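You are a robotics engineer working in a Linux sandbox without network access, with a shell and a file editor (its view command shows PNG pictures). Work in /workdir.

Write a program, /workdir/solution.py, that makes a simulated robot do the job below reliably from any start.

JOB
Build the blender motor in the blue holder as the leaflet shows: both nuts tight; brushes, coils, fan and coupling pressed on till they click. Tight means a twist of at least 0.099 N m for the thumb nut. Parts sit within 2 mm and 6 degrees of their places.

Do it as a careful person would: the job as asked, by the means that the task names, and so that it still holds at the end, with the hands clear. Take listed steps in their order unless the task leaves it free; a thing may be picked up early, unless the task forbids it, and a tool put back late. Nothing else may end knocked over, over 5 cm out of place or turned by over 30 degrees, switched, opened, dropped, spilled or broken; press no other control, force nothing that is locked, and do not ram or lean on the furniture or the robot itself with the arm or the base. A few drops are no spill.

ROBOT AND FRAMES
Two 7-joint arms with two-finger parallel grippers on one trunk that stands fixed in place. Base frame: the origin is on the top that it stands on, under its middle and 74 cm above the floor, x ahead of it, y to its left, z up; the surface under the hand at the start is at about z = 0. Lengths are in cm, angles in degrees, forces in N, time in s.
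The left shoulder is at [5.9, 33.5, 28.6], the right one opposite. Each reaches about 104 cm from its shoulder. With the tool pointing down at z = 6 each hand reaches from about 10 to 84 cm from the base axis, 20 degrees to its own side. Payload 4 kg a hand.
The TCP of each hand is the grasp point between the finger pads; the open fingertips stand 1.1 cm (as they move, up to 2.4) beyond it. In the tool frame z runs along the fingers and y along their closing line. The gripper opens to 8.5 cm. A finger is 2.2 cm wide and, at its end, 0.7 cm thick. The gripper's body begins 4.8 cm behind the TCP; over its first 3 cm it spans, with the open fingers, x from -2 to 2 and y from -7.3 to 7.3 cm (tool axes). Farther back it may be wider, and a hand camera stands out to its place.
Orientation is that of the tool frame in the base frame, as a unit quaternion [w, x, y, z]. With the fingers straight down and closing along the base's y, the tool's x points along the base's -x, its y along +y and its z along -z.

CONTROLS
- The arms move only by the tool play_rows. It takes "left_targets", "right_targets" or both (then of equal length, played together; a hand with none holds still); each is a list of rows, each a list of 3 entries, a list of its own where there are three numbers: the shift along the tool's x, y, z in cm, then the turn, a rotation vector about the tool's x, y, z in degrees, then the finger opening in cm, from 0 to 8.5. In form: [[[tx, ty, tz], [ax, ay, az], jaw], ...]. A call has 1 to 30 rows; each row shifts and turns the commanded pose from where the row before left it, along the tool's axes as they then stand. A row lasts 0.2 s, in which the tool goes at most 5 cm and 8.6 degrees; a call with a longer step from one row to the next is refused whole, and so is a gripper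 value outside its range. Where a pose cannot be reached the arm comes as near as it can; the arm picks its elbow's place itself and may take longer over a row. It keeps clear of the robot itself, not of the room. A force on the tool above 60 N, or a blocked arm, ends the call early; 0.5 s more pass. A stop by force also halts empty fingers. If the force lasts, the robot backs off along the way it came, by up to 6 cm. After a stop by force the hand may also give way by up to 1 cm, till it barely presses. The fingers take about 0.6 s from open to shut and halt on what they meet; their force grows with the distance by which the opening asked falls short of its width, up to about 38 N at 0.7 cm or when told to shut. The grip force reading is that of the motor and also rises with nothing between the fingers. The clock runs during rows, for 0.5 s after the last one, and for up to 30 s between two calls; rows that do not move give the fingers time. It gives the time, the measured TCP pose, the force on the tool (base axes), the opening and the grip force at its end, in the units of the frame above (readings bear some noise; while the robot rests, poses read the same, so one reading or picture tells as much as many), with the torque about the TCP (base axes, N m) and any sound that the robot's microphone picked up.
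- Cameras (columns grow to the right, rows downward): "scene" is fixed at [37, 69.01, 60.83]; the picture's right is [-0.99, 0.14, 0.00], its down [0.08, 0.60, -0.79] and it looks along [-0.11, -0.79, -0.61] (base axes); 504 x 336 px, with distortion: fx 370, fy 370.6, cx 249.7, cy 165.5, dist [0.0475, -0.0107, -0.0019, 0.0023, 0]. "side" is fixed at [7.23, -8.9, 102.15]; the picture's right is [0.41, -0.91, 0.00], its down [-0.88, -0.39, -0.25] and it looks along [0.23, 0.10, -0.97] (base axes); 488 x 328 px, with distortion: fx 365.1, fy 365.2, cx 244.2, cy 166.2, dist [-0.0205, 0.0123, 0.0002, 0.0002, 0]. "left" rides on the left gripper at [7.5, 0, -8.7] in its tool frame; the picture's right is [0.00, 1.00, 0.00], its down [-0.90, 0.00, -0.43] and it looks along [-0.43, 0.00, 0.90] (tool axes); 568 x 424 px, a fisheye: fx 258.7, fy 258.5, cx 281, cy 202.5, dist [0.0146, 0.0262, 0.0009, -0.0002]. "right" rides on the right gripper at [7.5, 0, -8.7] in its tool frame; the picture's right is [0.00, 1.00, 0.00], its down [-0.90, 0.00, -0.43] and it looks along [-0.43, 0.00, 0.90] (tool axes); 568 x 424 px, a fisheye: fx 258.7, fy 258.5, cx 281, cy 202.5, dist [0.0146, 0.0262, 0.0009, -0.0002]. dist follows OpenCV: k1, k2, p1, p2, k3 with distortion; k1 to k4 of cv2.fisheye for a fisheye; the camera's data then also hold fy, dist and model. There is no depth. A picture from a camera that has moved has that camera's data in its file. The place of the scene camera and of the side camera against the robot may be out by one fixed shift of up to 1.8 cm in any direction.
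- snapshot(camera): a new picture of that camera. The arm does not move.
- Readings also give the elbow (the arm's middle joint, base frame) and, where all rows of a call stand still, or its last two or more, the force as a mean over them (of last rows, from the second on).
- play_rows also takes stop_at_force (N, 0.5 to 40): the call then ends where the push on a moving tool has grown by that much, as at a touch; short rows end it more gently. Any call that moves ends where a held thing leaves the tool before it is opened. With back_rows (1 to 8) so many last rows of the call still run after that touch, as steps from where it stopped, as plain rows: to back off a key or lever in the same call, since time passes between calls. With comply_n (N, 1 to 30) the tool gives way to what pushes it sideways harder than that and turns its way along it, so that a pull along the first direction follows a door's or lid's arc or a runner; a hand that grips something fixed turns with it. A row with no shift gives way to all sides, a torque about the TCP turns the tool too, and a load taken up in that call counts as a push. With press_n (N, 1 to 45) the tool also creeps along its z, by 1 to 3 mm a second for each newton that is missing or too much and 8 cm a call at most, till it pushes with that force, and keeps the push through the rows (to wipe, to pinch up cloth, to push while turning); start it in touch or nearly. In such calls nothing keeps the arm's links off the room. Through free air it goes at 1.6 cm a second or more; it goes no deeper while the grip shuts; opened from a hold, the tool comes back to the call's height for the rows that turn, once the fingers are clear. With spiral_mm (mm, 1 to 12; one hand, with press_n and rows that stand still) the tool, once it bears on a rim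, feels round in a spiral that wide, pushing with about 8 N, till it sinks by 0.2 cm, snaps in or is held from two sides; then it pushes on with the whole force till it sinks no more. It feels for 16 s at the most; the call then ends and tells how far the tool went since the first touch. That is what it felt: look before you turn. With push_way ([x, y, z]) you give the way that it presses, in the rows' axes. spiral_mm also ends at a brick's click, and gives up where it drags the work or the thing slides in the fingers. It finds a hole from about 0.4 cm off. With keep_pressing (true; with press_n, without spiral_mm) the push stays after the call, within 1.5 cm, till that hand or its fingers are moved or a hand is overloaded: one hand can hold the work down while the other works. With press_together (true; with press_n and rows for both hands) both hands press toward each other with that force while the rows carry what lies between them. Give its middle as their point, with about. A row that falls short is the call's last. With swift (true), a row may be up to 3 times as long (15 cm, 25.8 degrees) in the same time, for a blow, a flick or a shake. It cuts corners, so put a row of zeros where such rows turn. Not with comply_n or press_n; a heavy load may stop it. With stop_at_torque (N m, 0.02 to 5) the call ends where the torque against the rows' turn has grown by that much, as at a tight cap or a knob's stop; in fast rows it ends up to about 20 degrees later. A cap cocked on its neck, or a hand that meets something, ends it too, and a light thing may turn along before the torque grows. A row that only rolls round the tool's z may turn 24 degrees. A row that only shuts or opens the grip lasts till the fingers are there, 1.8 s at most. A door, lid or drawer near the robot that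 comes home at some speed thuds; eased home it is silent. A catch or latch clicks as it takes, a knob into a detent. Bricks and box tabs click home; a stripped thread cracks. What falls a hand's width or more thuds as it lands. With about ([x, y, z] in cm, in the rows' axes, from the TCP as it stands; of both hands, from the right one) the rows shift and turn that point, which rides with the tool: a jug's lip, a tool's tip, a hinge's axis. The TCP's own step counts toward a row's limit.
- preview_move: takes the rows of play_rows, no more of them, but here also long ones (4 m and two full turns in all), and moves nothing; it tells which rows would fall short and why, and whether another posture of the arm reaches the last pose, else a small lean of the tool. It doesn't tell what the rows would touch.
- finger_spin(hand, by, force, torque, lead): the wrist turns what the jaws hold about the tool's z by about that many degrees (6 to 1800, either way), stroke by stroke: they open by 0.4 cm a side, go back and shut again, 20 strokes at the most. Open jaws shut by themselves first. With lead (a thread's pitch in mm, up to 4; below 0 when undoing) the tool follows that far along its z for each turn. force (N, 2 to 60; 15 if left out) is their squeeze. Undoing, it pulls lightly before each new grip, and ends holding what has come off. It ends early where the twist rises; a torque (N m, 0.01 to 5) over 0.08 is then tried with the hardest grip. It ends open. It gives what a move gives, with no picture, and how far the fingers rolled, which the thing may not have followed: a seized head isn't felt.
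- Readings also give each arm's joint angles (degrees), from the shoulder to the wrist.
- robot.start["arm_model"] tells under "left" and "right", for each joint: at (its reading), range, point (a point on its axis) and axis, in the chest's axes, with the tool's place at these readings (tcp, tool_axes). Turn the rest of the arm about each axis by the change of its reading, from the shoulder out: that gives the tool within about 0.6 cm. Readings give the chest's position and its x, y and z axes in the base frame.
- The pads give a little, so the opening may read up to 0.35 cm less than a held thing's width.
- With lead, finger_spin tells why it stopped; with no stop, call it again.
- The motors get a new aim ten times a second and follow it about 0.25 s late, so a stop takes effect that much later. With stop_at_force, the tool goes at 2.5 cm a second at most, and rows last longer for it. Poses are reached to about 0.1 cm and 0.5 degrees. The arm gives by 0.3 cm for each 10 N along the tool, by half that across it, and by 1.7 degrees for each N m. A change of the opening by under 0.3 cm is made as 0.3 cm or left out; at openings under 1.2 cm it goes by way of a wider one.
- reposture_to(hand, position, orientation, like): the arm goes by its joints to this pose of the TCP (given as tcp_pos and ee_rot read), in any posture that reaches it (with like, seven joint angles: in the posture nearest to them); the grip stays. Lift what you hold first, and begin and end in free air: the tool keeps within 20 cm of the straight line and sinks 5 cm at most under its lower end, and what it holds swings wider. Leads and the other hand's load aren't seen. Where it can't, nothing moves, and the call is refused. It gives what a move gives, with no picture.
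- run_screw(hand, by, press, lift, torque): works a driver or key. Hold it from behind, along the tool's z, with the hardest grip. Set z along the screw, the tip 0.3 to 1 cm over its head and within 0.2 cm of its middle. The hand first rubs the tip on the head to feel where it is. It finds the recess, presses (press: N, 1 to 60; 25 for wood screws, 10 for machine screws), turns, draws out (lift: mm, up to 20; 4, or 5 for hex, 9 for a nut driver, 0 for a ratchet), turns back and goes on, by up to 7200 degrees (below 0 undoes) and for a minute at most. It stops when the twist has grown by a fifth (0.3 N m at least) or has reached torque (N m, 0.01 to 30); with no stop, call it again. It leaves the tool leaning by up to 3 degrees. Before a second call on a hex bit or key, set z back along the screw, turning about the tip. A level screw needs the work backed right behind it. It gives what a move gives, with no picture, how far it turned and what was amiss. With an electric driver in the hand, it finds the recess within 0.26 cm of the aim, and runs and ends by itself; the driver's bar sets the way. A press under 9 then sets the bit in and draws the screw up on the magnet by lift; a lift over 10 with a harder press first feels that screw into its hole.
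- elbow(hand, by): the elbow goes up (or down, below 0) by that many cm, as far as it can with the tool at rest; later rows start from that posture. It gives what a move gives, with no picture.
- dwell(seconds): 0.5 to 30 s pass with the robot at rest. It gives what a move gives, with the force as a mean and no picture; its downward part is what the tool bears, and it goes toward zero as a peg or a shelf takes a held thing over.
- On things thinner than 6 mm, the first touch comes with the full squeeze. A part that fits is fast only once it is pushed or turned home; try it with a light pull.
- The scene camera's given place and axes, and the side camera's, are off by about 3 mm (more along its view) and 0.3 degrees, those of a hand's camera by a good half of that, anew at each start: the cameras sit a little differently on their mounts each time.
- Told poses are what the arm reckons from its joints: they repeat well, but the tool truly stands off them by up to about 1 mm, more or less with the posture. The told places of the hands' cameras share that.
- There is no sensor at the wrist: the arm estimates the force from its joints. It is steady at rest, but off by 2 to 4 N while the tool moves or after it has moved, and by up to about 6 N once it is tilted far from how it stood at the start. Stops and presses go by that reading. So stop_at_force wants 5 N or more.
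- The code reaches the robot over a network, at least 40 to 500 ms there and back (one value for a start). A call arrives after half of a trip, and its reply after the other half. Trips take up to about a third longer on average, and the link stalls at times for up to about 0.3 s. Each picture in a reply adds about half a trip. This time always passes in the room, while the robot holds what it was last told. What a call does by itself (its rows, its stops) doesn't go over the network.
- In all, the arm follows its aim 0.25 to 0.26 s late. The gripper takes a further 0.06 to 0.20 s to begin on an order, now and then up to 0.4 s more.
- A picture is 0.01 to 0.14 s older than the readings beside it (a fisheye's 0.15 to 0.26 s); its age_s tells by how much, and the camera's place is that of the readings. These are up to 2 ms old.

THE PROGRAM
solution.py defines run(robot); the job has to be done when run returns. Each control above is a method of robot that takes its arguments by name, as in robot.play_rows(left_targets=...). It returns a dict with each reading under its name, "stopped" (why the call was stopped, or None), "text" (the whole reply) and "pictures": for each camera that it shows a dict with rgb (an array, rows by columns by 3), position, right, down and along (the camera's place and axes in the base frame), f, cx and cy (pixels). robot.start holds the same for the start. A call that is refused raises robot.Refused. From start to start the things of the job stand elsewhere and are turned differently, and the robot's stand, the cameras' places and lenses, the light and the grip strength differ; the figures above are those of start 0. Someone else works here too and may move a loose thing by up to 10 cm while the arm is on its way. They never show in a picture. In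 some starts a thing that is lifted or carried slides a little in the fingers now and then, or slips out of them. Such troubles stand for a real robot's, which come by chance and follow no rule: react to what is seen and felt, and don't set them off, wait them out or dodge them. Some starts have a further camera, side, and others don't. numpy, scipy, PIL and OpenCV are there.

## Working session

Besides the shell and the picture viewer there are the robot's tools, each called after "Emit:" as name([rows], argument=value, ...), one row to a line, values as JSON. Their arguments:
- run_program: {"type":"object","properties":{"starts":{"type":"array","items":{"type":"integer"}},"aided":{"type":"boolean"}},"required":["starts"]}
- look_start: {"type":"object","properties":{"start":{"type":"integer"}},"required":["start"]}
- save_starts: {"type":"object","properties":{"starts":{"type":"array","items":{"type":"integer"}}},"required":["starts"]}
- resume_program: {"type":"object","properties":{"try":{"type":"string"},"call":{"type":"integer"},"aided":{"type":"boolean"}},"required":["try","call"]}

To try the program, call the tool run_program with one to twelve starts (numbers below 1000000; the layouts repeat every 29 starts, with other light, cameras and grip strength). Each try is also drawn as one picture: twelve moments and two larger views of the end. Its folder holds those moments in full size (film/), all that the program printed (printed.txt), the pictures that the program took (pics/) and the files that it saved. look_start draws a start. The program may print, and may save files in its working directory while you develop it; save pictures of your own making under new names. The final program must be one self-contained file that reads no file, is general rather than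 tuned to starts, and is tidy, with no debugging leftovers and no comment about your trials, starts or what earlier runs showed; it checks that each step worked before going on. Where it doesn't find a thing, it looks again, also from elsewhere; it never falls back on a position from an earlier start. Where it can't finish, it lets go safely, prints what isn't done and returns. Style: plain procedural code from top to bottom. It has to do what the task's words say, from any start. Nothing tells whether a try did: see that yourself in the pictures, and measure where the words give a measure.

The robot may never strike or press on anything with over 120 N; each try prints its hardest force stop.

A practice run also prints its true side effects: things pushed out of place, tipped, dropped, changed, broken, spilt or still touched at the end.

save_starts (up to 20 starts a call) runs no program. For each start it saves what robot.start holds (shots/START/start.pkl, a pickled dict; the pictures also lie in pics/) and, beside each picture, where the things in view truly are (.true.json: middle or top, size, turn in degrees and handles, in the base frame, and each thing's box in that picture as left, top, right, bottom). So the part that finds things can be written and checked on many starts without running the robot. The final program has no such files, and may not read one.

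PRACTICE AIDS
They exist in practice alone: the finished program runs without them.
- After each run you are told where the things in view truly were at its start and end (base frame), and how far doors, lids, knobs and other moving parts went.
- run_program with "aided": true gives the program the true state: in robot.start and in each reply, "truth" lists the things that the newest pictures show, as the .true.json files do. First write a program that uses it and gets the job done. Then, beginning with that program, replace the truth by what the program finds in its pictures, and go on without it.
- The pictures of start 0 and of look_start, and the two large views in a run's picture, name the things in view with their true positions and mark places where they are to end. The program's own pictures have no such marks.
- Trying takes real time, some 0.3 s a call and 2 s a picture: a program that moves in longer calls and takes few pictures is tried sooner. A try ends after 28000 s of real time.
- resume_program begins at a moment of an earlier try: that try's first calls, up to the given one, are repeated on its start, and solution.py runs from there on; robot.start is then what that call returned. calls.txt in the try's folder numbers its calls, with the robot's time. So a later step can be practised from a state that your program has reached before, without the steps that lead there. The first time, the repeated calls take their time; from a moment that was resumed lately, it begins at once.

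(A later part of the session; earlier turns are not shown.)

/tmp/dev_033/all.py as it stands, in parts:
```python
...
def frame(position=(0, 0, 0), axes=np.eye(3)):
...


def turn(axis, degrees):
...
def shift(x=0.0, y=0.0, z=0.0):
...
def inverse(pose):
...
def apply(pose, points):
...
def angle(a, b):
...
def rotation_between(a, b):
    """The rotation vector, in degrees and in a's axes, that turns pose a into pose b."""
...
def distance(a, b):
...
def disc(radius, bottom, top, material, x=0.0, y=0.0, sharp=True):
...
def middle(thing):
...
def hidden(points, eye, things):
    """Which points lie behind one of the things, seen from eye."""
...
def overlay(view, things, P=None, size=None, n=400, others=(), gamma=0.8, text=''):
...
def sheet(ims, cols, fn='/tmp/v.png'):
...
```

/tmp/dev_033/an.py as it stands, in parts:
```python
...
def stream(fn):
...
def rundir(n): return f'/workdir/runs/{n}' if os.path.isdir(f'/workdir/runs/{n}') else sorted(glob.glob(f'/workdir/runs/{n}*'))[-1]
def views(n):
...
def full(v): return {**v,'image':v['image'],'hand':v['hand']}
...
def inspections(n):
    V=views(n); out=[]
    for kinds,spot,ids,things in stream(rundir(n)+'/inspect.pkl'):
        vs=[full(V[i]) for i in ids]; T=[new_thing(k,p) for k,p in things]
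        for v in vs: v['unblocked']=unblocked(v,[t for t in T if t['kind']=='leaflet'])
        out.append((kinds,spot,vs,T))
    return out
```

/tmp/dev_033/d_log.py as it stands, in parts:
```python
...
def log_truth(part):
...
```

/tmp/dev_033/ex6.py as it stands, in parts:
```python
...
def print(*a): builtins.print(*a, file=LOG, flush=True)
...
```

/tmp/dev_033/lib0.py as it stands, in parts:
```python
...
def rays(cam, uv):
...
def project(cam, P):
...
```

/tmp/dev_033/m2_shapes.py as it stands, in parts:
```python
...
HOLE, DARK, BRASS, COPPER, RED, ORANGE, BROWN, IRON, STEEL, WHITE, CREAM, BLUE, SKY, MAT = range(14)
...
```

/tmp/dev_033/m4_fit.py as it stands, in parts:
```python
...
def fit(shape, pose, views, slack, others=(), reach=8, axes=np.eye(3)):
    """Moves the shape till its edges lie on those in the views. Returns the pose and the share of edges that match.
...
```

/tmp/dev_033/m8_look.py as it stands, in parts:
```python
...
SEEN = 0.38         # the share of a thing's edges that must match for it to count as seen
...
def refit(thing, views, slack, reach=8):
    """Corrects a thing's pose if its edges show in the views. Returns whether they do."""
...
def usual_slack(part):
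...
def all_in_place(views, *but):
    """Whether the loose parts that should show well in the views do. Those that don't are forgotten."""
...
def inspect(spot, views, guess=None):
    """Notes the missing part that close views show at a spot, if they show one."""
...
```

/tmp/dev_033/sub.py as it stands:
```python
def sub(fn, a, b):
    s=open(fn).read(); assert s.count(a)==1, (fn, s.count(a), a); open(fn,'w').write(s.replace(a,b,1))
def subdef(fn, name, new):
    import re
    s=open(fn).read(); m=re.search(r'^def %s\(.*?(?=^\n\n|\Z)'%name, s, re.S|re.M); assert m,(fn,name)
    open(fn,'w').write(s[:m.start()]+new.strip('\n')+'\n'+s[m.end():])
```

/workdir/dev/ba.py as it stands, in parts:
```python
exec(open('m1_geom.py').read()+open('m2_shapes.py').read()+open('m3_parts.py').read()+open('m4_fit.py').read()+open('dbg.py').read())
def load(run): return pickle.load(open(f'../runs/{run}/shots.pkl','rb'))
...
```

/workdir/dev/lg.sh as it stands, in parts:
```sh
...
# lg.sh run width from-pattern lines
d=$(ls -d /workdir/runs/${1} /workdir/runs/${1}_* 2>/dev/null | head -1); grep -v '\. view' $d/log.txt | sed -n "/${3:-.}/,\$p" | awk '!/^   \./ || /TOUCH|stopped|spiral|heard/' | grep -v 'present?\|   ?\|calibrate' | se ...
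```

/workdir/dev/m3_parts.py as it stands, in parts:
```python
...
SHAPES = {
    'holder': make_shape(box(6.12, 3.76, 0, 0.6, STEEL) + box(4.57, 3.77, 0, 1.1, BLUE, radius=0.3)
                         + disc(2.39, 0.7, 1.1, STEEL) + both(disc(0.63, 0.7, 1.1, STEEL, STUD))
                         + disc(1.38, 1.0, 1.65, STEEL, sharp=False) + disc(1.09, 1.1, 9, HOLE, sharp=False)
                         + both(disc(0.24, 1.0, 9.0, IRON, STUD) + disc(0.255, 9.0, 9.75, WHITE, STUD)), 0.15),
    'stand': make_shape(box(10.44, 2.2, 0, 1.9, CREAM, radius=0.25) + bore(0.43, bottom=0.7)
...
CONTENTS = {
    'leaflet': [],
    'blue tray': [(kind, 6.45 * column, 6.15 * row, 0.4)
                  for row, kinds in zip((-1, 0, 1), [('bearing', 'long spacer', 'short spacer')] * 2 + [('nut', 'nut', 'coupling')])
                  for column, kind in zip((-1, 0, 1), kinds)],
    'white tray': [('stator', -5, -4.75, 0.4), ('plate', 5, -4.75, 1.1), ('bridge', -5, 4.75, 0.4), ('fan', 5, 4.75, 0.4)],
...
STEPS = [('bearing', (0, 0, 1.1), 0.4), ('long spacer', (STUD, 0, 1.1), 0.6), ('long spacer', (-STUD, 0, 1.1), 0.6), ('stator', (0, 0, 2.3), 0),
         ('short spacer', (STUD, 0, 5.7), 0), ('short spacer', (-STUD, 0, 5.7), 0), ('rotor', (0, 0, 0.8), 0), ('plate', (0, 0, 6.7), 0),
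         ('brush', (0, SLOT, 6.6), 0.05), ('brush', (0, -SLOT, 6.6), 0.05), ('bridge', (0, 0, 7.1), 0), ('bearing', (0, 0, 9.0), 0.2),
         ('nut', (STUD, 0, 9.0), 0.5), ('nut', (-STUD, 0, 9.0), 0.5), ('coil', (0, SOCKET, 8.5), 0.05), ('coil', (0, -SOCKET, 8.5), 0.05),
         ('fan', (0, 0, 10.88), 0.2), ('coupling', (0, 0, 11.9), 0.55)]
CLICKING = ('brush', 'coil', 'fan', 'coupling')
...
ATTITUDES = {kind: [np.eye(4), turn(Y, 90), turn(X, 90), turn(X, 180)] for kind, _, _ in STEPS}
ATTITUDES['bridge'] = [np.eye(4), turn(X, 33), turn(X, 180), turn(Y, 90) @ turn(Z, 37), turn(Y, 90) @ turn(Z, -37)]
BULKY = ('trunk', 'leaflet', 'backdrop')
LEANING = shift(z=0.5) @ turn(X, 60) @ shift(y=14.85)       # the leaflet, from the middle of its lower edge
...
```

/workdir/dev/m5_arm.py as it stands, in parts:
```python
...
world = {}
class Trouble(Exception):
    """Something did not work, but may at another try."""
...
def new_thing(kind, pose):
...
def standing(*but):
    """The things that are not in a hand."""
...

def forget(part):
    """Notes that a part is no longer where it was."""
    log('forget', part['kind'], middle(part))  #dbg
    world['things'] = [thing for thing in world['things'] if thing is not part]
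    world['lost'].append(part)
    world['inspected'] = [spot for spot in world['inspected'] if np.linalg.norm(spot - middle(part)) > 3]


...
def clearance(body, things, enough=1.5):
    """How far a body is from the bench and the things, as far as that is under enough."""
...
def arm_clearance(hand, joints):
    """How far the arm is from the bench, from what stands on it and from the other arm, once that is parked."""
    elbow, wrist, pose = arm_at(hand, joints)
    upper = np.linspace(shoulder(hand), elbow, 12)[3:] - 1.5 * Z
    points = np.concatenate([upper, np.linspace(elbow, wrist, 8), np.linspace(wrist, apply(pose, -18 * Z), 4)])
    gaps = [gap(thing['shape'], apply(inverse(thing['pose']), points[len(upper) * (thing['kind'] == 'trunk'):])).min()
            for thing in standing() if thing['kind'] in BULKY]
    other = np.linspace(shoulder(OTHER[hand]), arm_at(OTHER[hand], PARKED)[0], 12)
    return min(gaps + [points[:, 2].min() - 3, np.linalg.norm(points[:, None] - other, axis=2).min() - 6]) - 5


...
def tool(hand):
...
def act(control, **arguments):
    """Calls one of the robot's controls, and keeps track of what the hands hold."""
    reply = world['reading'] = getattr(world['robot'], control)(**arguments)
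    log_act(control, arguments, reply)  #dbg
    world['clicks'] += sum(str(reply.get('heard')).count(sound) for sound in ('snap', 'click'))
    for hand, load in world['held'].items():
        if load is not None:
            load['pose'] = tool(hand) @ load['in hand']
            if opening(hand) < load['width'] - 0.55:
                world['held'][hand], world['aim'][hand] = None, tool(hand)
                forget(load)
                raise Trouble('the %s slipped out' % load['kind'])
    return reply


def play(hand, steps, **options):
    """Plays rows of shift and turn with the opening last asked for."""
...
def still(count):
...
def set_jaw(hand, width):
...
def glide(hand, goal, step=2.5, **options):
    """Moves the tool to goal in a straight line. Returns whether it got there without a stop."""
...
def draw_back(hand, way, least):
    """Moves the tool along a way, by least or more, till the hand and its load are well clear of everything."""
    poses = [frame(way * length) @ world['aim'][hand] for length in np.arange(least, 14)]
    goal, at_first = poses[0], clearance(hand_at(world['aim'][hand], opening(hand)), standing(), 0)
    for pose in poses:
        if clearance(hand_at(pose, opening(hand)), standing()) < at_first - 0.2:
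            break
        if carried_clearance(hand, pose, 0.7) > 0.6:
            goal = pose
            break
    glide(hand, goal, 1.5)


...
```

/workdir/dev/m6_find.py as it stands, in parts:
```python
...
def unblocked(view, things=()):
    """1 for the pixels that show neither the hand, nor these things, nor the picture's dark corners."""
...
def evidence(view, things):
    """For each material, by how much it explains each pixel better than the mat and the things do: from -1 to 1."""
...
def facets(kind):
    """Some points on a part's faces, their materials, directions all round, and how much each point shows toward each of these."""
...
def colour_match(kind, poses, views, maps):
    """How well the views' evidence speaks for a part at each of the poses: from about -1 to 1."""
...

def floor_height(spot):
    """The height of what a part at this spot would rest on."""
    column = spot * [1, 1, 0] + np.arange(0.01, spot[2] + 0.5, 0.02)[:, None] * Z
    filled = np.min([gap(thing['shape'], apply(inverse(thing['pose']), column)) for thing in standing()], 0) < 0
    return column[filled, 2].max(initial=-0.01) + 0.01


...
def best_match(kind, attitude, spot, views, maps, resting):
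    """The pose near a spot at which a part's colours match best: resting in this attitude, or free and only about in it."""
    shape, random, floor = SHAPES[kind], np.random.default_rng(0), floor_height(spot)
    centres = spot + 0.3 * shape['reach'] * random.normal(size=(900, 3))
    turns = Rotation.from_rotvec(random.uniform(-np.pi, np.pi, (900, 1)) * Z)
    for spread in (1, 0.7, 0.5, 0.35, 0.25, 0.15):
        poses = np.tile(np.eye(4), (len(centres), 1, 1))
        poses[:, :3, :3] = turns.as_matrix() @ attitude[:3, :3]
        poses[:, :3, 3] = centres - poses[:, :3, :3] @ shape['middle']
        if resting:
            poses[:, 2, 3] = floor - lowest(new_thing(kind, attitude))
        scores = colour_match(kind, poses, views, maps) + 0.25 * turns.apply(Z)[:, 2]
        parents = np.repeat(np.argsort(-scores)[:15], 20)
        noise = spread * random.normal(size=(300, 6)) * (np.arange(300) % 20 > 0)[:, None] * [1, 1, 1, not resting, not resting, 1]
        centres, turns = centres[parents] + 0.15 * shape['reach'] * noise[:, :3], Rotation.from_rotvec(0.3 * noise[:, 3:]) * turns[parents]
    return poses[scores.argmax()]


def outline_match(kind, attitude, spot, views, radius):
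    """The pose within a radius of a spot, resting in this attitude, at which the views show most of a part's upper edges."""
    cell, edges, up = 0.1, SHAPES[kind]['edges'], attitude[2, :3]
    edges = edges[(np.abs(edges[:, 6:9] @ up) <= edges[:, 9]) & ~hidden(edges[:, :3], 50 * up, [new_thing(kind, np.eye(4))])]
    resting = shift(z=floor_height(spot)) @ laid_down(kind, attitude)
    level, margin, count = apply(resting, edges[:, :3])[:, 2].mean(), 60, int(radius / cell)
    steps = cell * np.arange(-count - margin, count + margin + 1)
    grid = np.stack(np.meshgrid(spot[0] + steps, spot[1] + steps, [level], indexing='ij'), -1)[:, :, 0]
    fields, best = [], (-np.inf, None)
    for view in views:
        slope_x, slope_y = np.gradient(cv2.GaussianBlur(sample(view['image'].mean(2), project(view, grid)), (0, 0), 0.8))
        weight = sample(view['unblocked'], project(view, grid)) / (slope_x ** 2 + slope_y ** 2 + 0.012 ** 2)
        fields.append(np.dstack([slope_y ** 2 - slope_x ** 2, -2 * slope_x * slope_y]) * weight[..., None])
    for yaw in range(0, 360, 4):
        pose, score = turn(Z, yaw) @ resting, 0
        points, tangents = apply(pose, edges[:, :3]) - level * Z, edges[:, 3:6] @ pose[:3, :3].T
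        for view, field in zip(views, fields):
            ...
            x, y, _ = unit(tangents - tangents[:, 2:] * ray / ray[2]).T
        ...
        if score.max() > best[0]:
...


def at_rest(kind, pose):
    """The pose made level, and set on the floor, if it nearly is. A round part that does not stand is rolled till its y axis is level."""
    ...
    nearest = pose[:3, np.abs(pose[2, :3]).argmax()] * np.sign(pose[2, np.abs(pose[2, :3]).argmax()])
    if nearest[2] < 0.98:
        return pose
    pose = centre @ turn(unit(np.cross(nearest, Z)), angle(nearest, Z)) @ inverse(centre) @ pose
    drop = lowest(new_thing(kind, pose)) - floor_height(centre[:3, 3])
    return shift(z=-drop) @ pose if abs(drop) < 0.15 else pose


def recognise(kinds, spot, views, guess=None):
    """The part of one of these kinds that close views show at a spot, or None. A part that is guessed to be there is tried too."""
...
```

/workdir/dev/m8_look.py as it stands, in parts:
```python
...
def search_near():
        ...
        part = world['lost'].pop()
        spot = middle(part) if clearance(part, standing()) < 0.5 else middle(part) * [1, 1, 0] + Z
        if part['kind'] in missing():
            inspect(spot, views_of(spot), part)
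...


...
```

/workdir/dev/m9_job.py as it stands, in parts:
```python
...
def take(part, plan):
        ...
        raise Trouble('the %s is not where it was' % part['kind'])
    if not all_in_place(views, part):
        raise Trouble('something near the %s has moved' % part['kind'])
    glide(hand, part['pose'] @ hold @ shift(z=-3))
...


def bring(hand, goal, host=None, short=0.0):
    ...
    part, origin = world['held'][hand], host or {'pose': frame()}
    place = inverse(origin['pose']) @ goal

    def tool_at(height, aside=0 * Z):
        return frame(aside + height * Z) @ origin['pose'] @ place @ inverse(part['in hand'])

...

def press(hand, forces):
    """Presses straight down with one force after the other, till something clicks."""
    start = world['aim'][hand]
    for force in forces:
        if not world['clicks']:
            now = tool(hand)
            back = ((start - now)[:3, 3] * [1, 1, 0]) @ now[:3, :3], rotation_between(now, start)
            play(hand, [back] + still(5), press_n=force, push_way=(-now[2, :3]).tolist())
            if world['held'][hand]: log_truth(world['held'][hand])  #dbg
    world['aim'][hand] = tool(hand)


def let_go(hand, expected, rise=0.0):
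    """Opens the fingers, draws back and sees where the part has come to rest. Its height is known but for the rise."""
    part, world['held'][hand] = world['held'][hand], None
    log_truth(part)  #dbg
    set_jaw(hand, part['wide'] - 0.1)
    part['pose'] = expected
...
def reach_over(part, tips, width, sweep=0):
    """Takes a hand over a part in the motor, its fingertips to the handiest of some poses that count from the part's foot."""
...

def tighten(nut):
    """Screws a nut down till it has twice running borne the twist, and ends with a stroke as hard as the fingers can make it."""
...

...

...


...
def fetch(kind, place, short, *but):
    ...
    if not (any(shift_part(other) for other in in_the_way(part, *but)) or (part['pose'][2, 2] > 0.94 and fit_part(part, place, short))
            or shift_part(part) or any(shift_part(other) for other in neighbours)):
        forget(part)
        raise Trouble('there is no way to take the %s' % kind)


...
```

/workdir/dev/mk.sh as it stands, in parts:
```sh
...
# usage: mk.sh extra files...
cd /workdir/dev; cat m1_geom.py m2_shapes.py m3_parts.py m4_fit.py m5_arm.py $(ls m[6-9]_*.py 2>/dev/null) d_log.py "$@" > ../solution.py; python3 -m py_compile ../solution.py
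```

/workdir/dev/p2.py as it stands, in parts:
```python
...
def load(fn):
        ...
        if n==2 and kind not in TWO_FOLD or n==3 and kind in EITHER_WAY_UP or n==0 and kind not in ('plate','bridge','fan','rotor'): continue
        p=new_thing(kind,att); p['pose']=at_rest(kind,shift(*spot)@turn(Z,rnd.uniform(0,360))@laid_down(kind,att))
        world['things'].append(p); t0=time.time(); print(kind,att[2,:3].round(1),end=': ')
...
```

```bash
cd /workdir/dev; rm -rf /tmp/dev_034; cp -r /workdir/dev /tmp/dev_034; cat > /tmp/ed.py <<'EOF'
from sub import *
sub('m3_parts.py', "BULKY = (", """# The turns about its middle that change a part's look only a little.
LOOK_ALIKES = {'plate': [turn(Z, yaw) for yaw in range(12, 180, 12)], 'nut': [turn(X, 180)]}
BULKY = (""")
sub('m5_arm.py', "12)[3:] - 1.5 * Z", "12)[2:] - 1.5 * Z")
sub('m5_arm.py', """                forget(load)
                raise""", """                forget(load)
                set_jaw(hand, load['wide'])
                raise""")
sub('m5_arm.py', """            break
    glide(hand, goal, 1.5)""", """            break
    if not glide(hand, goal, 1.5):
        log('draw_back short', (goal - tool(hand))[:3, 3])  #dbg
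        glide(hand, goal, 1.5)""")
subdef('m6_find.py', 'recognise', '''
def over_goal(part):
    """Whether a part was last seen over the place to which it was being taken."""
    return part is not None and 'goal' in part and np.linalg.norm((part['goal'] - part['pose'])[:2, 3]) < 1.5


def candidates(kinds, spot, views, maps, guess):
    """Rough poses of parts near a spot, each after its kind and before the slack for fitting it and a bonus for being likely."""
    for height in (-0.5, 0, 0.5, 1) if over_goal(guess) else ():
        yield guess['kind'], shift(z=height) @ guess['goal'], [0.1, 0.1, 0.2, 1, 1, 3], 0.12
    for kind in kinds:
        for attitude in ATTITUDES[kind]:
            if kind in ('plate', 'bridge'):
                roughly = apply(outline_match(kind, attitude, spot, views, 2.5), SHAPES[kind]['middle'])
                pose = outline_match(kind, attitude, np.append(roughly[:2], spot[2]), views, 0.6)
            else:
                pose = best_match(kind, attitude, spot, views, maps, True)
            yield kind, pose, [0.15, 0.15, 0.05, 0, 0, 6], 0
            yield kind, best_match(kind, attitude, spot, views, maps, False), [0.1] * 3 + [4] * 3, -0.05


def mistaken(part, views):
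    """Whether a pose that looks much like a part's own matches the views clearly better. If so, the part is given that pose."""
    centre = frame(part['shape']['middle'])
    fits = [fit(part['shape'], part['pose'] @ centre @ spin @ inverse(centre), views, [0.05, 0.05, 0.05, 0, 0, 5], standing(part), 4)
            for spin in [np.eye(4)] + LOOK_ALIKES.get(part['kind'], [])]
    pose, quality = max(fits, key=lambda option: option[1])
    if len(fits) > 1: log('alike', part['kind'], fits[0][1], max(q for _, q in fits[1:]))  #dbg
    if quality > fits[0][1] + 0.04:
        part['pose'] = at_rest(part['kind'], pose, standing(part))
    return quality > fits[0][1] + 0.04


def recognise(kinds, spot, views, guess=None):
    """The part of one of these kinds that close views show at a spot, or None. A part that is guessed to be there is tried too."""
    things, best, part = standing(), 0.5, None
    if guess is not None:
        pose, quality = fit(guess['shape'], guess['pose'], views, usual_slack(guess), things)
        log('   ? guess', guess['kind'], quality)  #dbg
        if quality > SEEN:
            best, part = quality + 0.2, {**guess, 'pose': pose}
            part['dbg'] = 9, quality, best  #dbg
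    maps = [evidence(view, things) for view in views]
    for view, values in zip(views, maps):
        eye, pixels = view['pose'][:3, 3], np.argwhere(view['unblocked'].T)
        pixels = pixels[np.linalg.norm(pixels - project(view, spot), axis=1) < 45]
        ways = rays(view, pixels)
        behind = hidden(eye + ways * (eye[2] - spot[2]) / np.maximum(-ways[:, 2:], 0.1), eye, things)
        values[:, pixels[behind, 1], pixels[behind, 0]] = 0
    for kind, pose, slack, bonus in candidates(kinds, spot, views, maps, guess):
        pose, _ = fit(SHAPES[kind], pose, views, slack, things, 6)
        pose, quality = fit(SHAPES[kind], at_rest(kind, pose, things), views, [0.05, 0.05, 0, 0, 0, 2], things, 3)
        match = colour_match(kind, pose[None], views, maps)[0]
        score = 0.5 * min(match, 0.6) + quality - 0.5 * abs(clearance(new_thing(kind, pose), things)) + bonus
        log('   ?', kind, bonus, np.round(pose[2, :3], 2), apply(pose, SHAPES[kind]['middle']), 'match', match, 'q', quality, score)  #dbg
        if score > best and match > 0 and quality > SEEN:
            best, part = score, new_thing(kind, pose)
            part['dbg'] = match, quality, score  #dbg
    if part is not None:
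        mistaken(part, views)
        if guess is not None and part['kind'] == guess['kind'] and distance(part['pose'], guess['pose']) < 0.4:
            return {**guess, **part}
    return part
''')
sub('m6_find.py', "def floor_height(spot):", "def floor_height(spot, things):")
sub('m6_find.py', "column)) for thing in standing()], 0)", "column)) for thing in things], 0)")
sub('m6_find.py', "np.random.default_rng(0), floor_height(spot)", "np.random.default_rng(0), floor_height(spot, standing())")
sub('m6_find.py', "shift(z=floor_height(spot)) @", "shift(z=floor_height(spot, standing())) @")
sub('m6_find.py', "def at_rest(kind, pose):", "def at_rest(kind, pose, things):")
sub('m6_find.py', "floor_height(centre[:3, 3])", "floor_height(centre[:3, 3], things)")
sub('m8_look.py', """        spot = middle(part) if clearance(part, standing()) < 0.5 else middle(part) * [1, 1, 0] + Z
""", """        spot = middle({**part, 'pose': part['goal']} if over_goal(part) else part)
        if not over_goal(part) and clearance(part, standing()) > 0.5:
            spot[2] = floor_height(spot, standing()) + 1
""")
sub('m9_job.py', """    if not all_in_place(views, part):
        raise Trouble('something near""", """    if mistaken(part, views):
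        raise Trouble('the %s lies otherwise than it seemed' % part['kind'])
    if not all_in_place(views, part):
        raise Trouble('something near""")
sub('m9_job.py', """    place = inverse(origin['pose']) @ goal

""", """    place, part['goal'] = inverse(origin['pose']) @ goal, goal

""")
subdef('m9_job.py', 'press', '''
def press(hand, forces):
    """Presses straight down with one force after the other, till something clicks, and eases off."""
    start = world['aim'][hand]

    def push(force):
        now = tool(hand)
        back = ((start - now)[:3, 3] * [1, 1, 0]) @ now[:3, :3], rotation_between(now, start)
        play(hand, [back] + still(5), press_n=force, push_way=(-now[2, :3]).tolist())
        if world['held'][hand]: log_truth(world['held'][hand])  #dbg

    for force in forces:
        if not world['clicks']:
            push(force)
    push(4)
    world['aim'][hand] = tool(hand)
''')
sub('m9_job.py', '''def tighten(nut):''', '''def wipe_home(part, goal):
    """Presses a bearing that lies askew on its pocket's rim flat, and wipes it toward the pocket's middle."""
    hand = reach_over(part, [shift(z=1.5) @ turn(Z, yaw) for yaw in range(0, 360, 90)], 1.3)
    world['clicks'] = 0
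    press(hand, (7,))
    log_truth(part)  #dbg
    world['aim'][hand] = frame((goal - part['pose'])[:3, 3] * [1, 1, 0]) @ world['aim'][hand]
    press(hand, (7,))
    log_truth(part)  #dbg
    draw_back(hand, Z, 3)


def tighten(nut):''')
sub('m9_job.py', """for other in neighbours)):
        forget(part)""", """for other in neighbours)):
        if kind == 'bearing' and distance(part['pose'], goal) < 1.2:
            wipe_home(part, goal)
        forget({**part} if False else part)""")
sub('m9_job.py', "forget({**part} if False else part)", "forget(part)")
EOF
PYTHONPATH=.:$PYTHONPATH python3 /tmp/ed.py; sed -i 's/at_rest(kind,shift(\*spot)@turn(Z,rnd.uniform(0,360))@laid_down(kind,att))/at_rest(kind,shift(*spot)@turn(Z,rnd.uniform(0,360))@laid_down(kind,att),standing())/' p2.py; grep -n "at_rest\|floor_height" m*.py | cut -c1-140
cat > t2.py <<'EOF'
exec(open('an.py').read())
import re
# look-alike margins in the views of every take of a nut or plate
for run in sys.argv[1:]:
    L=open(rundir(run)+'/log.txt').read().split('\n'); V=views(run); out=[]
    for i,l in enumerate(L):
        m=re.match(r'plan (nut|plate) \(',l)
        if not m: continue
        nxt=[x for x in L[i+1:i+40] if x.startswith('fit '+m[1]) or x.startswith('plan')]
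        if not nxt or nxt[0].startswith('plan'): continue
        ids=eval(re.search(r'\[[\d, ]*\]',nxt[0])[0]); pos=np.array([float(x) for x in re.search(r'\] \[([^\]]*)\]',nxt[0])[1].split()])
        vs=[full(V[k]) for k in ids]; T=[new_thing(k,p) for k,p in V[ids[-1]]['things']]
        world.update(things=T,held={'left':None,'right':None})
        part=min([t for t in T if t['kind']==m[1]],key=lambda t:np.linalg.norm(t['pose'][:3,3]-pos))
        refit(part,vs,usual_slack(part))
        res=[]
        log=lambda *a: res.append(a) if a[0]=='alike' else None
        up=part['pose'][2,2]; r=mistaken(part,vs); out.append('%s(%.1f) %.2f/%.2f%s'%(m[1],up,res[0][2],res[0][3],' FLIP' if r else ''))
    print(run,' | '.join(out),flush=True)
EOF
ls ../runs | grep "^03[34]" | xargs -P 8 -n 3 python3 t2.py 2>&1 | cut -c1-330 | head -40
```

```text
m6_find.py:161:def floor_height(spot, things):
m6_find.py:175:    shape, random, floor = SHAPES[kind], np.random.default_rng(0), floor_height(spot, standing())
m6_find.py:195:    resting = shift(z=floor_height(spot, standing())) @ laid_down(kind, attitude)
m6_find.py:219:def at_rest(kind, pose, things):
m6_find.py:231:    drop = lowest(new_thing(kind, pose)) - floor_height(centre[:3, 3], things)
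m6_find.py:263:        part['pose'] = at_rest(part['kind'], pose, standing(part))
m6_find.py:285:        pose, quality = fit(SHAPES[kind], at_rest(kind, pose, things), views, [0.05, 0.05, 0, 0, 0, 2], things, 3)
m8_look.py:155:            spot[2] = floor_height(spot, standing()) + 1
034_start198 
033_start189 plate(1.0) 0.67/0.56 | nut(1.0) 0.65/0.53 | nut(1.0) 0.67/0.55
033_start184 plate(1.0) 0.81/0.68 | nut(1.0) 0.69/0.54 | nut(1.0) 0.72/0.59
033_start192 plate(1.0) 0.78/0.63 | nut(1.0) 0.68/0.59 | nut(1.0) 0.56/0.46
033_start128 plate(1.0) 0.75/0.60 | nut(1.0) 0.64/0.53 | nut(1.0) 0.61/0.45
034_start205 plate(1.0) 0.79/0.63 | nut(1.0) 0.63/0.51 | nut(1.0) 0.65/0.55
034_start199 plate(1.0) 0.52/0.48 | nut(1.0) 0.66/0.52 | nut(1.0) 0.71/0.56
034_start201 
033_start187 plate(1.0) 0.61/0.53
033_start193 plate(1.0) 0.77/0.61 | nut(1.0) 0.65/0.51 | nut(1.0) 0.62/0.47
033_start190 plate(1.0) 0.76/0.60 | nut(1.0) 0.68/0.53 | nut(1.0) 0.62/0.50
033_start176 plate(1.0) 0.65/0.54 | nut(1.0) 0.71/0.61 | nut(1.0) 0.60/0.47
033_start188 plate(1.0) 0.76/0.60 | nut(1.0) 0.67/0.51 | nut(1.0) 0.70/0.56
033_start191 plate(1.0) 0.77/0.64 | nut(1.0) 0.69/0.57 | nut(1.0) 0.69/0.59
033_start194 plate(1.0) 0.79/0.65 | nut(1.0) 0.65/0.52 | nut(1.0) 0.67/0.57
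033_start183 plate(1.0) 0.76/0.61 | nut(1.0) 0.70/0.57 | nut(1.0) 0.70/0.55
034_start195 plate(1.0) 0.83/0.66 | plate(1.0) 0.52/0.74 FLIP | plate(1.0) 0.50/0.69 FLIP | plate(1.0) 0.45/0.68 FLIP | plate(1.0) 0.55/0.73 FLIP | plate(1.0) 0.58/0.76 FLIP | plate(1.0) 0.62/0.81 FLIP
034_start206 plate(1.0) 0.76/0.64 | plate(0.9) 0.60/0.71 FLIP | plate(1.0) 0.63/0.79 FLIP | plate(1.0) 0.65/0.81 FLIP | plate(1.0) 0.65/0.80 FLIP | plate(1.0) 0.72/0.60 | nut(1.0) 0.65/0.57 | nut(1.0) 0.71/0.57 | nut(1.0) 0.71/0.57
034_start216 
034_start202 plate(1.0) 0.83/0.68 | plate(1.0) 0.48/0.44 | plate(1.0) 0.59/0.79 FLIP | plate(1.0) 0.59/0.78 FLIP | plate(0.9) 0.56/0.64 FLIP | plate(1.0) 0.58/0.76 FLIP | plate(1.0) 0.62/0.82 FLIP | plate(0.9) 0.77/0.60 | plate(1.0) 0.82/0.63 | nut(1.0) 0.04/0.05 | nut(1.0) 0.64/0.50 | nut(1.0) 0.67/0.55
034_start203 
034_start204 
034_start196 plate(1.0) 0.69/0.56 | plate(0.9) 0.77/0.59 | plate(1.0) 0.80/0.64 | nut(1.0) 0.63/0.52 | nut(-1.0) 0.58/0.46 | nut(1.0) 0.63/0.56 | nut(-0.0) 0.75/0.51 | nut(1.0) 0.65/0.49 | nut(-0.0) 0.59/0.50 | nut(1.0) 0.54/0.54 | nut(0.0) 0.59/0.35 | nut(0.0) 0.76/0.58 | nut(1.0) 0.66/0.47 | nut(-0.0) 0.59/0.39 | nut(0.0) 0.74
034_start197 plate(1.0) 0.77/0.62 | nut(1.0) 0.73/0.59 | nut(1.0) 0.71/0.62 | nut(-1.0) 0.53/0.49
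```

```bash
cd /workdir/dev; sed -i "s/'nut': \[turn(X, 180)\]}/'nut': [turn(X, 180), shift(z=0.3) @ turn(X, 180)]}/" m3_parts.py; cat > t3.py <<'EOF'
exec(open('an.py').read())
import re
# every first inspection after a loss: try the landing guesses of all of that kind's places
for run in sys.argv[1:]:
    L=open(rundir(run)+'/log.txt').read().split('\n'); I=inspections(run); n=-1; lost=None
    for l in L:
        if l.startswith('forget'): m=re.match(r'forget (.*) \[(.*)\]',l); lost=(m[1],np.array([float(x) for x in m[2].split()]))
        if not l.startswith('inspect'): continue
        n+=1
        if not lost: continue
        (kind,pos),lost=lost,None
        kinds,spot,vs,T=I[n]; world.update(things=T,held={'left':None,'right':None})
        for t in T:
            if t['kind'] in CONTENTS: world[t['kind']]=t
        goals=[world['holder']['pose']@shift(*p)@shift(z=s*(k not in CLICKING)) for k,p,s in STEPS if k==kind]
        goals=[g for g in goals if np.linalg.norm(g[:2,3]-pos[:2])<1.5 and not any(t['kind']==kind and distance(t['pose'],g)<0.8 for t in T)]
        if not goals or not vs: continue
        guess={**new_thing(kind,frame(pos-SHAPES[kind]['middle'])),'goal':goals[0]}
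        res=[]; log=lambda *a: res.append(a) if a[0]=='   ?' and a[2]==0.12 else None
        p=recognise([kind],middle({**guess,'pose':goals[0]}),vs,guess)
        b=max(res,key=lambda a:a[-1])
        print(run[-3:],n,kind,'was',l[l.index(']')+2:][:62].replace('array',''),'| best landing z %.2f m %.2f q %.2f s %.2f'%(b[4][2],b[6],b[8],b[9]),'->',p and (middle(p).round(2),p['pose'][2,2].round(2)),flush=True)
EOF
ls ../runs | grep "^034" | timeout 550 xargs -P 12 -n 1 python3 t3.py 2>&1 | sed 's/array//g; s/np.float64//g; s/  */ /g' | cut -c1-200 | sort -s -k1,1 | head -60
```

```text
195 7 plate was None | best landing z 7.79 m -0.85 q 0.26 s -0.07 -> None
197 4 bearing was ('bearing', ([25.04, 0.13, 3.39]), ([-0., 0., 1. | best landing z 1.48 m 0.37 q 0.79 s 1.10 -> (([25.05, -0.05, 1.48]), (1.0))
197 5 bearing was None | best landing z 1.48 m 0.35 q 0.74 s 1.03 -> (([25.01, 0.04, 1.48]), (1.0))
197 15 plate was None | best landing z 6.94 m 0.72 q 0.71 s 1.13 -> (([24.95, 0.06, 6.94]), (1.0))
197 17 nut was None | best landing z 9.75 m 0.54 q 0.52 s 0.84 -> (([24.89, -2.2 , 9.75]), (1.0))
198 4 rotor was None | best landing z 7.80 m -0.07 q 0.41 s 0.47 -> None
199 11 plate was None | best landing z 7.00 m 0.74 q 0.62 s 1.03 -> (([50.04, 4.88, 7. ]), (1.0))
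199 15 coupling was None | best landing z 13.72 m -0.88 q 0.34 s 0.02 -> None
201 4 bearing was None | best landing z 1.69 m 0.22 q 0.60 s 0.78 -> (([50.02, 5.16, 1.69]), (1.0))
201 8 bearing was ('bearing', ([50. , 5.27, 1.83]), ([ 0.38, -0.01, | best landing z 1.90 m 0.16 q 0.45 s 0.61 -> (([50.01, 5.27, 1.84]), (0.92))
201 9 bearing was ('bearing', ([50. , 5.24, 1.77]), ([ 0.35, -0.01, | best landing z 1.65 m 0.19 q 0.49 s 0.63 -> (([50.01, 5.24, 1.77]), (0.94))
201 10 bearing was ('bearing', ([49.97, 5.25, 1.82]), ([ 0.36, -0.03, | best landing z 1.48 m 0.19 q 0.50 s 0.63 -> (([50.05, 5.08, 1.77]), (1.0))
201 11 bearing was ('bearing', ([50.01, 5.22, 1.79]), ([ 0.37, -0.03, | best landing z 1.89 m 0.17 q 0.47 s 0.62 -> (([50.01, 5.2 , 1.75]), (0.94))
201 12 bearing was ('bearing', ([49.99, 5.23, 1.77]), ([ 0.36, -0.02, | best landing z 1.65 m 0.19 q 0.49 s 0.63 -> (([49.99, 5.23, 1.77]), (0.93))
202 6 rotor was ('rotor', ([44.96, 9.92, 7.1 ]), ([-0., -0., 1.]) | best landing z 7.10 m 0.02 q 0.58 s 0.70 -> (([44.96, 9.91, 7.1 ]), (1.0))
202 8 plate was ('plate', ([45.03, 9.13, 9.58]), ([0.01, 0.41, 0.9 | best landing z 8.08 m 0.15 q 0.27 s 0.42 -> (([45.03, 9.13, 9.58]), (0.91))
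202 9 plate was ('plate', ([45.04, 9.53, 9.78]), ([-0.13, -0.36, | best landing z 7.72 m 0.33 q 0.26 s 0.48 -> (([45.04, 9.53, 9.77]), (0.92))
203 4 stator was ('stator', ([25.06, 0.02, 4.39]), ([-0., -0., 1.] | best landing z 4.40 m 0.20 q 0.66 s 0.87 -> (([25.06, 0.02, 4.4 ]), (1.0))
203 5 rotor was None | best landing z 7.47 m -0.02 q 0.36 s 0.44 -> None
206 4 long spacer was None | best landing z 2.18 m 0.31 q 0.55 s 0.81 -> (([ 47.22, -10.03, 2.18]), (1.0))
216 4 rotor was None | best landing z 7.40 m -0.06 q 0.45 s 0.48 -> (([55.06, 9.98, 7.1 ]), (1.0))
xargs: python3: terminated by signal 9
xargs: python3: terminated by signal 9
xargs: python3: terminated by signal 9
```

```bash
cd /workdir/dev; free -g | head -2; nproc; cat > t4.py <<'EOF'
exec(open('an.py').read())
ims=[]
for run,n in (('034_start198',4),('034_start203',5),('034_start216',4)):
    kinds,spot,ids,things=stream(rundir(run)+'/inspect.pkl')[n]; V=views(run); vs=[full(V[i]) for i in ids]; del V
    T=[new_thing(k,p) for k,p in things]
    for v in vs: v['unblocked']=unblocked(v,[t for t in T if t['kind']=='leaflet'])
    world.update(things=T,held={'left':None,'right':None})
    for t in T:
        if t['kind'] in CONTENTS: world[t['kind']]=t
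    goal=world['holder']['pose']@shift(z=0.8)
    maps=[evidence(v,T) for v in vs]
    for h in (-0.5,0,0.3,0.5,1,1.3):
        p,q=fit(SHAPES['rotor'],shift(z=h)@goal,vs,[0.1,0.1,0.2,1,1,3],T,6)
        print(run,h,(p-goal)[:3,3].round(2),p[2,2].round(4),'q %.2f'%q,'m %.2f'%colour_match('rotor',p[None],vs,maps)[0])
    ims+=[overlay(v,[new_thing('rotor',goal)],size=15,n=380,others=T) for v in vs]
sheet(ims,3)
EOF
python3 t4.py; grep -h "rotor" ../runs/034_start{198,203,216}/printed.txt | head
```

```text
               total        used        free      shared  buff/cache   available
Mem:               3           0           3           0           0           3
2
034_start198 -0.5 [-0.06  0.16 -0.13] 0.9998 q 0.53 m 0.05
034_start198 0 [ 0.08 -0.03 -0.14] 1.0 q 0.56 m 0.04
034_start198 0.3 [-0.1   0.06  0.08] 0.9999 q 0.50 m 0.01
034_start198 0.5 [-0.14  0.05  0.58] 0.9999 q 0.44 m -0.03
034_start198 1 [-0.09 -0.02  1.  ] 1.0 q 0.42 m -0.08
034_start198 1.3 [-0.1  -0.02  1.28] 1.0 q 0.40 m -0.11
034_start203 -0.5 [ 0.13  0.06 -0.27] 0.9997 q 0.36 m -0.09
034_start203 0 [-0.06 -0.04 -0.17] 0.9999 q 0.36 m -0.09
034_start203 0.3 [ 0.1  -0.02  0.51] 0.9994 q 0.39 m -0.02
034_start203 0.5 [0.08 0.11 0.67] 1.0 q 0.37 m -0.04
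034_start203 1 [0.13 0.17 0.93] 0.9999 q 0.34 m -0.05
034_start203 1.3 [0.2  0.18 1.38] 0.9998 q 0.36 m -0.05
034_start216 -0.5 [-0.1   0.14 -0.22] 0.9998 q 0.57 m -0.02
034_start216 0 [-0.14  0.06 -0.1 ] 0.9999 q 0.60 m -0.01
034_start216 0.3 [-0.14  0.04 -0.1 ] 0.9999 q 0.60 m -0.01
034_start216 0.5 [-0.07  0.09  0.6 ] 1.0 q 0.46 m -0.07
034_start216 1 [-0.15  0.11  0.72] 0.9997 q 0.44 m -0.10
034_start216 1.3 [0.09 0.11 1.68] 0.9999 q 0.42 m -0.18
Not done: no rotor was found; the rotor is not fitted; the plate is not fitted; the brush is not fitted; the brush is not fitted; the bridge is not fitted; the bearing is not fitted; the nut is not fitted; the nut is not fitted; the coil is not fitted; the coil is not fitted; the fan is not fitted; the coupling is not fitted
Not done: no rotor was found; the rotor is not fitted; the plate is not fitted; the brush is not fitted; the brush is not fitted; the bridge is not fitted; the bearing is not fitted; the nut is not fitted; the nut is not fitted; the coil is not fitted; the coil is not fitted; the fan is not fitted; the coupling is not fitted
Not done: no rotor was found; the rotor is not fitted; the plate is not fitted; the brush is not fitted; the brush is not fitted; the bridge is not fitted; the bearing is not fitted; the nut is not fitted; the nut is not fitted; the coil is not fitted; the coil is not fitted; the fan is not fitted; the coupling is not fitted
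```

View /tmp/v.png

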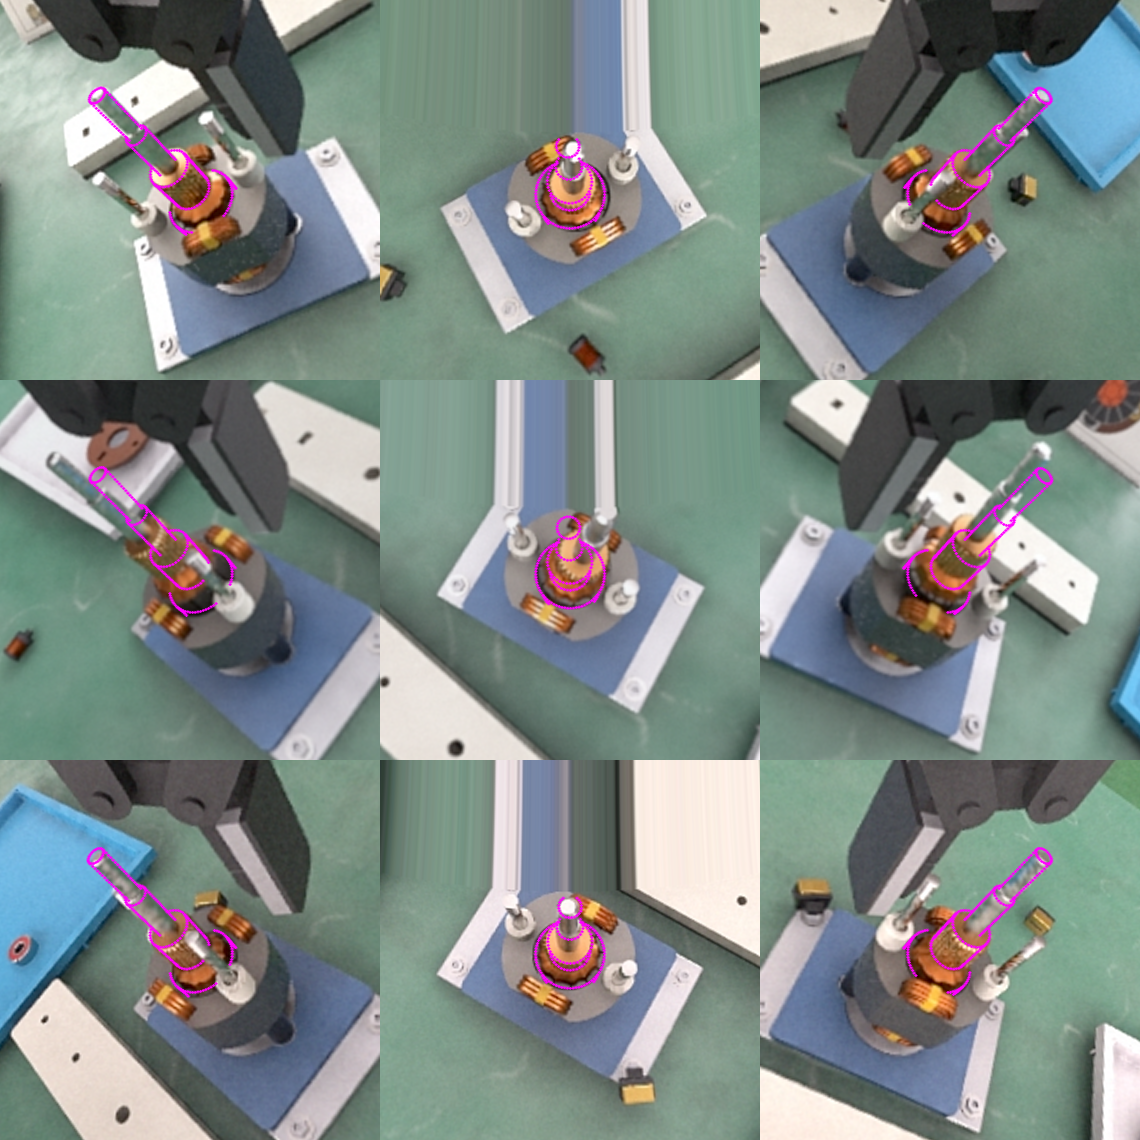

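```bash
cd /workdir/dev; cat > /tmp/ed.py <<'EOF'
from sub import *
sub('m3_parts.py', "+ disc(1.09, 1.1, 9, HOLE, sharp=False)\n", "+ disc(1.09, 1.1, 9, HOLE, sharp=False) + disc(0.5, 0.7, 9, HOLE, sharp=False)\n")
subdef('m6_find.py', 'colour_match', '''
def colour_match(kind, poses, views, maps, things=()):
    """How well the views' evidence speaks for a part at each of the poses, where the things don't hide it: from about -1 to 1."""
    (points, materials, ways, shown), total = facets(kind), 0
    spread = points @ poses[:, :3, :3].transpose(0, 2, 1) + poses[:, None, :3, 3]
    for view, values in zip(views, maps):
        eye = view['pose'][:3, 3]
        weights = shown[(((eye - spread.mean(1))[:, None] @ poses[:, :3, :3])[:, 0] @ ways.T).argmax(1)]
        if things:
            weights = weights * ~hidden(spread.reshape(-1, 3), eye, things).reshape(weights.shape)
        pixels = np.clip(np.rint(project(view, spread)), 0, np.array(values.shape[:0:-1]) - 1).astype(int)
        total += (values[materials, pixels[..., 1], pixels[..., 0]] * weights).sum(1)
    return total / len(views)
''')
sub('m6_find.py', "colour_match(kind, pose[None], views, maps)[0]", "colour_match(kind, pose[None], views, maps, things)[0]")
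sub('m6_find.py', "    if nearest[2] < 0.98:\n", "    if angle(nearest, Z) > min(11.5, 17 / SHAPES[kind]['reach']):\n")
sub('m6_find.py', "[0.1, 0.1, 0.2, 1, 1, 3], 0.12", "[0.12, 0.12, 0.2, 2, 2, 3], 0.12")
EOF
PYTHONPATH=.:$PYTHONPATH python3 /tmp/ed.py
python3 - <<'EOF'
s=open('/workdir/dev/an.py').read()
s=s.replace("""    V=views(n); out=[]
    for kinds,spot,ids,things in stream(rundir(n)+'/inspect.pkl'):
        vs=[full(V[i]) for i in ids]; T=[new_thing(k,p) for k,p in things]
        for v in vs: v['unblocked']=unblocked(v,[t for t in T if t['kind']=='leaflet'])
        out.append((kinds,spot,vs,T))
    return out""","""    V=views(n); S=stream(rundir(n)+'/inspect.pkl')
    class Seq:
        def __len__(s): return len(S)
        def __getitem__(s,k):
            kinds,spot,ids,things=S[k]
            vs=[full(V[i]) for i in ids]; T=[new_thing(k,p) for k,p in things]
            for v in vs: v['unblocked']=unblocked(v,[t for t in T if t['kind']=='leaflet'])
            return kinds,spot,vs,T
    return Seq()""")
open('/workdir/dev/an.py','w').write(s)
EOF
ls ../runs | grep "^034" | grep -v 201 | timeout 570 xargs -P 2 -n 1 python3 t3.py 2>&1 | sed 's/array//g; s/np.float64//g; s/  */ /g' | cut -c1-200 | sort -s -k1,1 | head -60
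```

```text
195 7 plate was None | best landing z 6.23 m -0.64 q 0.33 s -0.03 -> None
196 4 long spacer was None | best landing z 2.14 m 0.39 q 0.63 s 0.93 -> (([42.74, 5.02, 2.14]), (1.0))
196 8 rotor was None | best landing z 7.25 m -0.01 q 0.34 s 0.43 -> (([45.04, 5.37, 7.68]), (1.0))
196 29 plate was None | best landing z 7.29 m 0.10 q 0.27 s 0.40 -> (([45.11, 4.55, 9.83]), (0.92))
196 31 bearing was None | best landing z 9.38 m 0.13 q 0.62 s 0.78 -> (([45. , 4.96, 9.38]), (1.0))
196 53 bearing was ('bearing', ([44.95, 4.97, 9.43]), ([-0., -0., 1. | best landing z 9.46 m 0.08 q 0.72 s 0.86 -> (([44.95, 4.97, 9.43]), (1.0))
196 54 nut was None | best landing z 10.18 m 0.48 q 0.51 s 0.85 -> (([47.28, 4.88, 10.18]), (1.0))
196 56 nut was None | best landing z 10.44 m -0.67 q 0.31 s 0.09 -> None
196 58 nut was None | best landing z 9.73 m -0.63 q 0.31 s 0.06 -> None
196 60 nut was None | best landing z 9.73 m -0.59 q 0.29 s 0.09 -> None
196 62 nut was None | best landing z 9.75 m -0.60 q 0.34 s 0.10 -> None
196 64 nut was None | best landing z 9.77 m -0.63 q 0.31 s 0.07 -> None
196 66 nut was None | best landing z 9.64 m -0.57 q 0.37 s 0.11 -> None
196 68 nut was None | best landing z 9.81 m -0.61 q 0.27 s 0.07 -> None
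197 4 bearing was ('bearing', ([25.04, 0.13, 3.39]), ([-0., 0., 1. | best landing z 1.50 m 0.37 q 0.80 s 1.10 -> (([25.05, -0.05, 1.5 ]), (1.0))
197 5 bearing was None | best landing z 1.53 m 0.34 q 0.77 s 1.04 -> (([25.01, 0.05, 1.53]), (1.0))
197 15 plate was None | best landing z 6.94 m 0.73 q 0.71 s 1.13 -> (([24.95, 0.06, 6.94]), (1.0))
197 17 nut was None | best landing z 9.73 m 0.53 q 0.50 s 0.81 -> (([24.88, -2.2 , 9.73]), (1.0))
198 4 rotor was None | best landing z 6.70 m 0.08 q 0.54 s 0.69 -> (([20.03, -5.03, 6.7 ]), (1.0))
199 11 plate was None | best landing z 7.00 m 0.74 q 0.62 s 1.04 -> (([50.04, 4.88, 7. ]), (1.0))
199 15 coupling was None | best landing z 13.23 m -0.86 q 0.33 s -0.01 -> None
202 6 rotor was ('rotor', ([44.96, 9.92, 7.1 ]), ([-0., -0., 1.]) | best landing z 6.70 m 0.06 q 0.60 s 0.74 -> (([45.01, 9.93, 6.7 ]), (1.0))
202 8 plate was ('plate', ([45.03, 9.13, 9.58]), ([0.01, 0.41, 0.9 | best landing z 8.07 m 0.14 q 0.26 s 0.42 -> (([45.03, 9.13, 9.58]), (0.91))
202 9 plate was ('plate', ([45.04, 9.53, 9.78]), ([-0.13, -0.36, | best landing z 7.76 m 0.35 q 0.25 s 0.48 -> (([45.04, 9.53, 9.77]), (0.92))
203 4 stator was ('stator', ([25.06, 0.02, 4.39]), ([-0., -0., 1.] | best landing z 4.39 m 0.20 q 0.66 s 0.87 -> (([25.06, 0.02, 4.39]), (1.0))
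203 5 rotor was None | best landing z 6.70 m -0.01 q 0.35 s 0.43 -> None
204 4 long spacer was None | best landing z 1.98 m 0.40 q 0.58 s 0.82 -> (([52.14, 5.1 , 1.98]), (1.0))
204 7 rotor was None | best landing z 7.77 m -0.04 q 0.30 s 0.37 -> None
205 4 bearing was ('bearing', ([49.98, 5.32, 3.35]), ([-0., -0., 1. | best landing z 1.48 m 0.37 q 0.73 s 1.03 -> (([49.98, 4.96, 1.48]), (1.0))
205 5 bearing was None | best landing z 1.55 m 0.39 q 0.74 s 1.05 -> (([49.96, 4.99, 1.55]), (1.0))
205 13 bearing was None | best landing z 9.39 m 0.16 q 0.65 s 0.83 -> (([50.05, 4.97, 9.39]), (1.0))
205 24 bearing was ('bearing', ([50.04, 4.92, 9.37]), ([ 0., -0., 1. | best landing z 9.40 m 0.11 q 0.72 s 0.84 -> (([50.04, 4.92, 9.37]), (1.0))
206 4 long spacer was None | best landing z 2.11 m 0.32 q 0.54 s 0.82 -> (([ 47.22, -10.02, 2.11]), (1.0))
216 4 rotor was None | best landing z 6.70 m 0.11 q 0.60 s 0.77 -> (([55.07, 9.99, 6.7 ]), (1.0))
```

```bash
cd /workdir/dev; sed -i "s/for run,n in .*/for run,n in (('034_start204',7),('034_start196',8),('034_start203',5)):/; s/\[0.1,0.1,0.2,1,1,3\]/[0.12,0.12,0.2,2,2,3]/; s/vs,maps)\[0\])/vs,maps,T)[0])/" t4.py; python3 t4.py; grep -h "truth wound rotor" ../runs/034_start196/log.txt | head -3
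```

```text
034_start204 -0.5 [-0.02  0.02 -0.58] 0.9997 q 0.35 m -0.03
034_start204 0 [-0.03  0.02  0.01] 0.9996 q 0.32 m -0.04
034_start204 0.3 [-0.22 -0.3  -0.03] 0.9984 q 0.33 m -0.10
034_start204 0.5 [-0.28 -0.26  0.58] 0.9992 q 0.34 m -0.07
034_start204 1 [-0.03 -0.04  0.98] 0.9993 q 0.32 m -0.08
034_start204 1.3 [-0.1  -0.01  1.34] 0.9995 q 0.31 m -0.08
034_start196 -0.5 [ 0.09  0.2  -0.41] 0.9991 q 0.34 m -0.05
034_start196 0 [-0.09 -0.12 -0.04] 0.9998 q 0.37 m -0.05
034_start196 0.3 [ 0.3  -0.19  0.51] 0.9987 q 0.37 m 0.00
034_start196 0.5 [-0.1  -0.1   0.45] 1.0 q 0.36 m -0.01
034_start196 1 [-0.18  0.06  1.11] 0.9992 q 0.36 m -0.04
034_start196 1.3 [-0.12 -0.25  1.31] 0.9997 q 0.38 m -0.08
034_start203 -0.5 [ 0.13  0.07 -0.3 ] 0.9997 q 0.36 m -0.01
034_start203 0 [ 0.03 -0.07 -0.12] 0.9999 q 0.36 m -0.01
034_start203 0.3 [ 0.21 -0.09  0.5 ] 0.999 q 0.42 m 0.07
034_start203 0.5 [ 0.22 -0.09  0.5 ] 0.999 q 0.41 m 0.07
034_start203 1 [-0.37  0.01  0.78] 0.9988 q 0.35 m 0.10
034_start203 1.3 [ 0.16 -0.04  1.43] 0.9991 q 0.38 m 0.00
truth wound rotor off [-0.09 -0.05  0.08] tilt 0 yaw 177.0 z [0.9, 12.9] | host [0.  0.1 2.5] tilt 0 [2.3, 6.5]
truth wound rotor off [-0.09 -0.05  0.08] tilt 0 yaw 177.0 z [0.9, 12.9] | host [0.  0.1 2.5] tilt 0 [2.3, 6.5]
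truth wound rotor off [-0.07 -0.05  0.18] tilt 0 yaw 177.0 z [0.8, 12.8] | host [0.  0.1 2.4] tilt 0 [2.3, 6.5]
```

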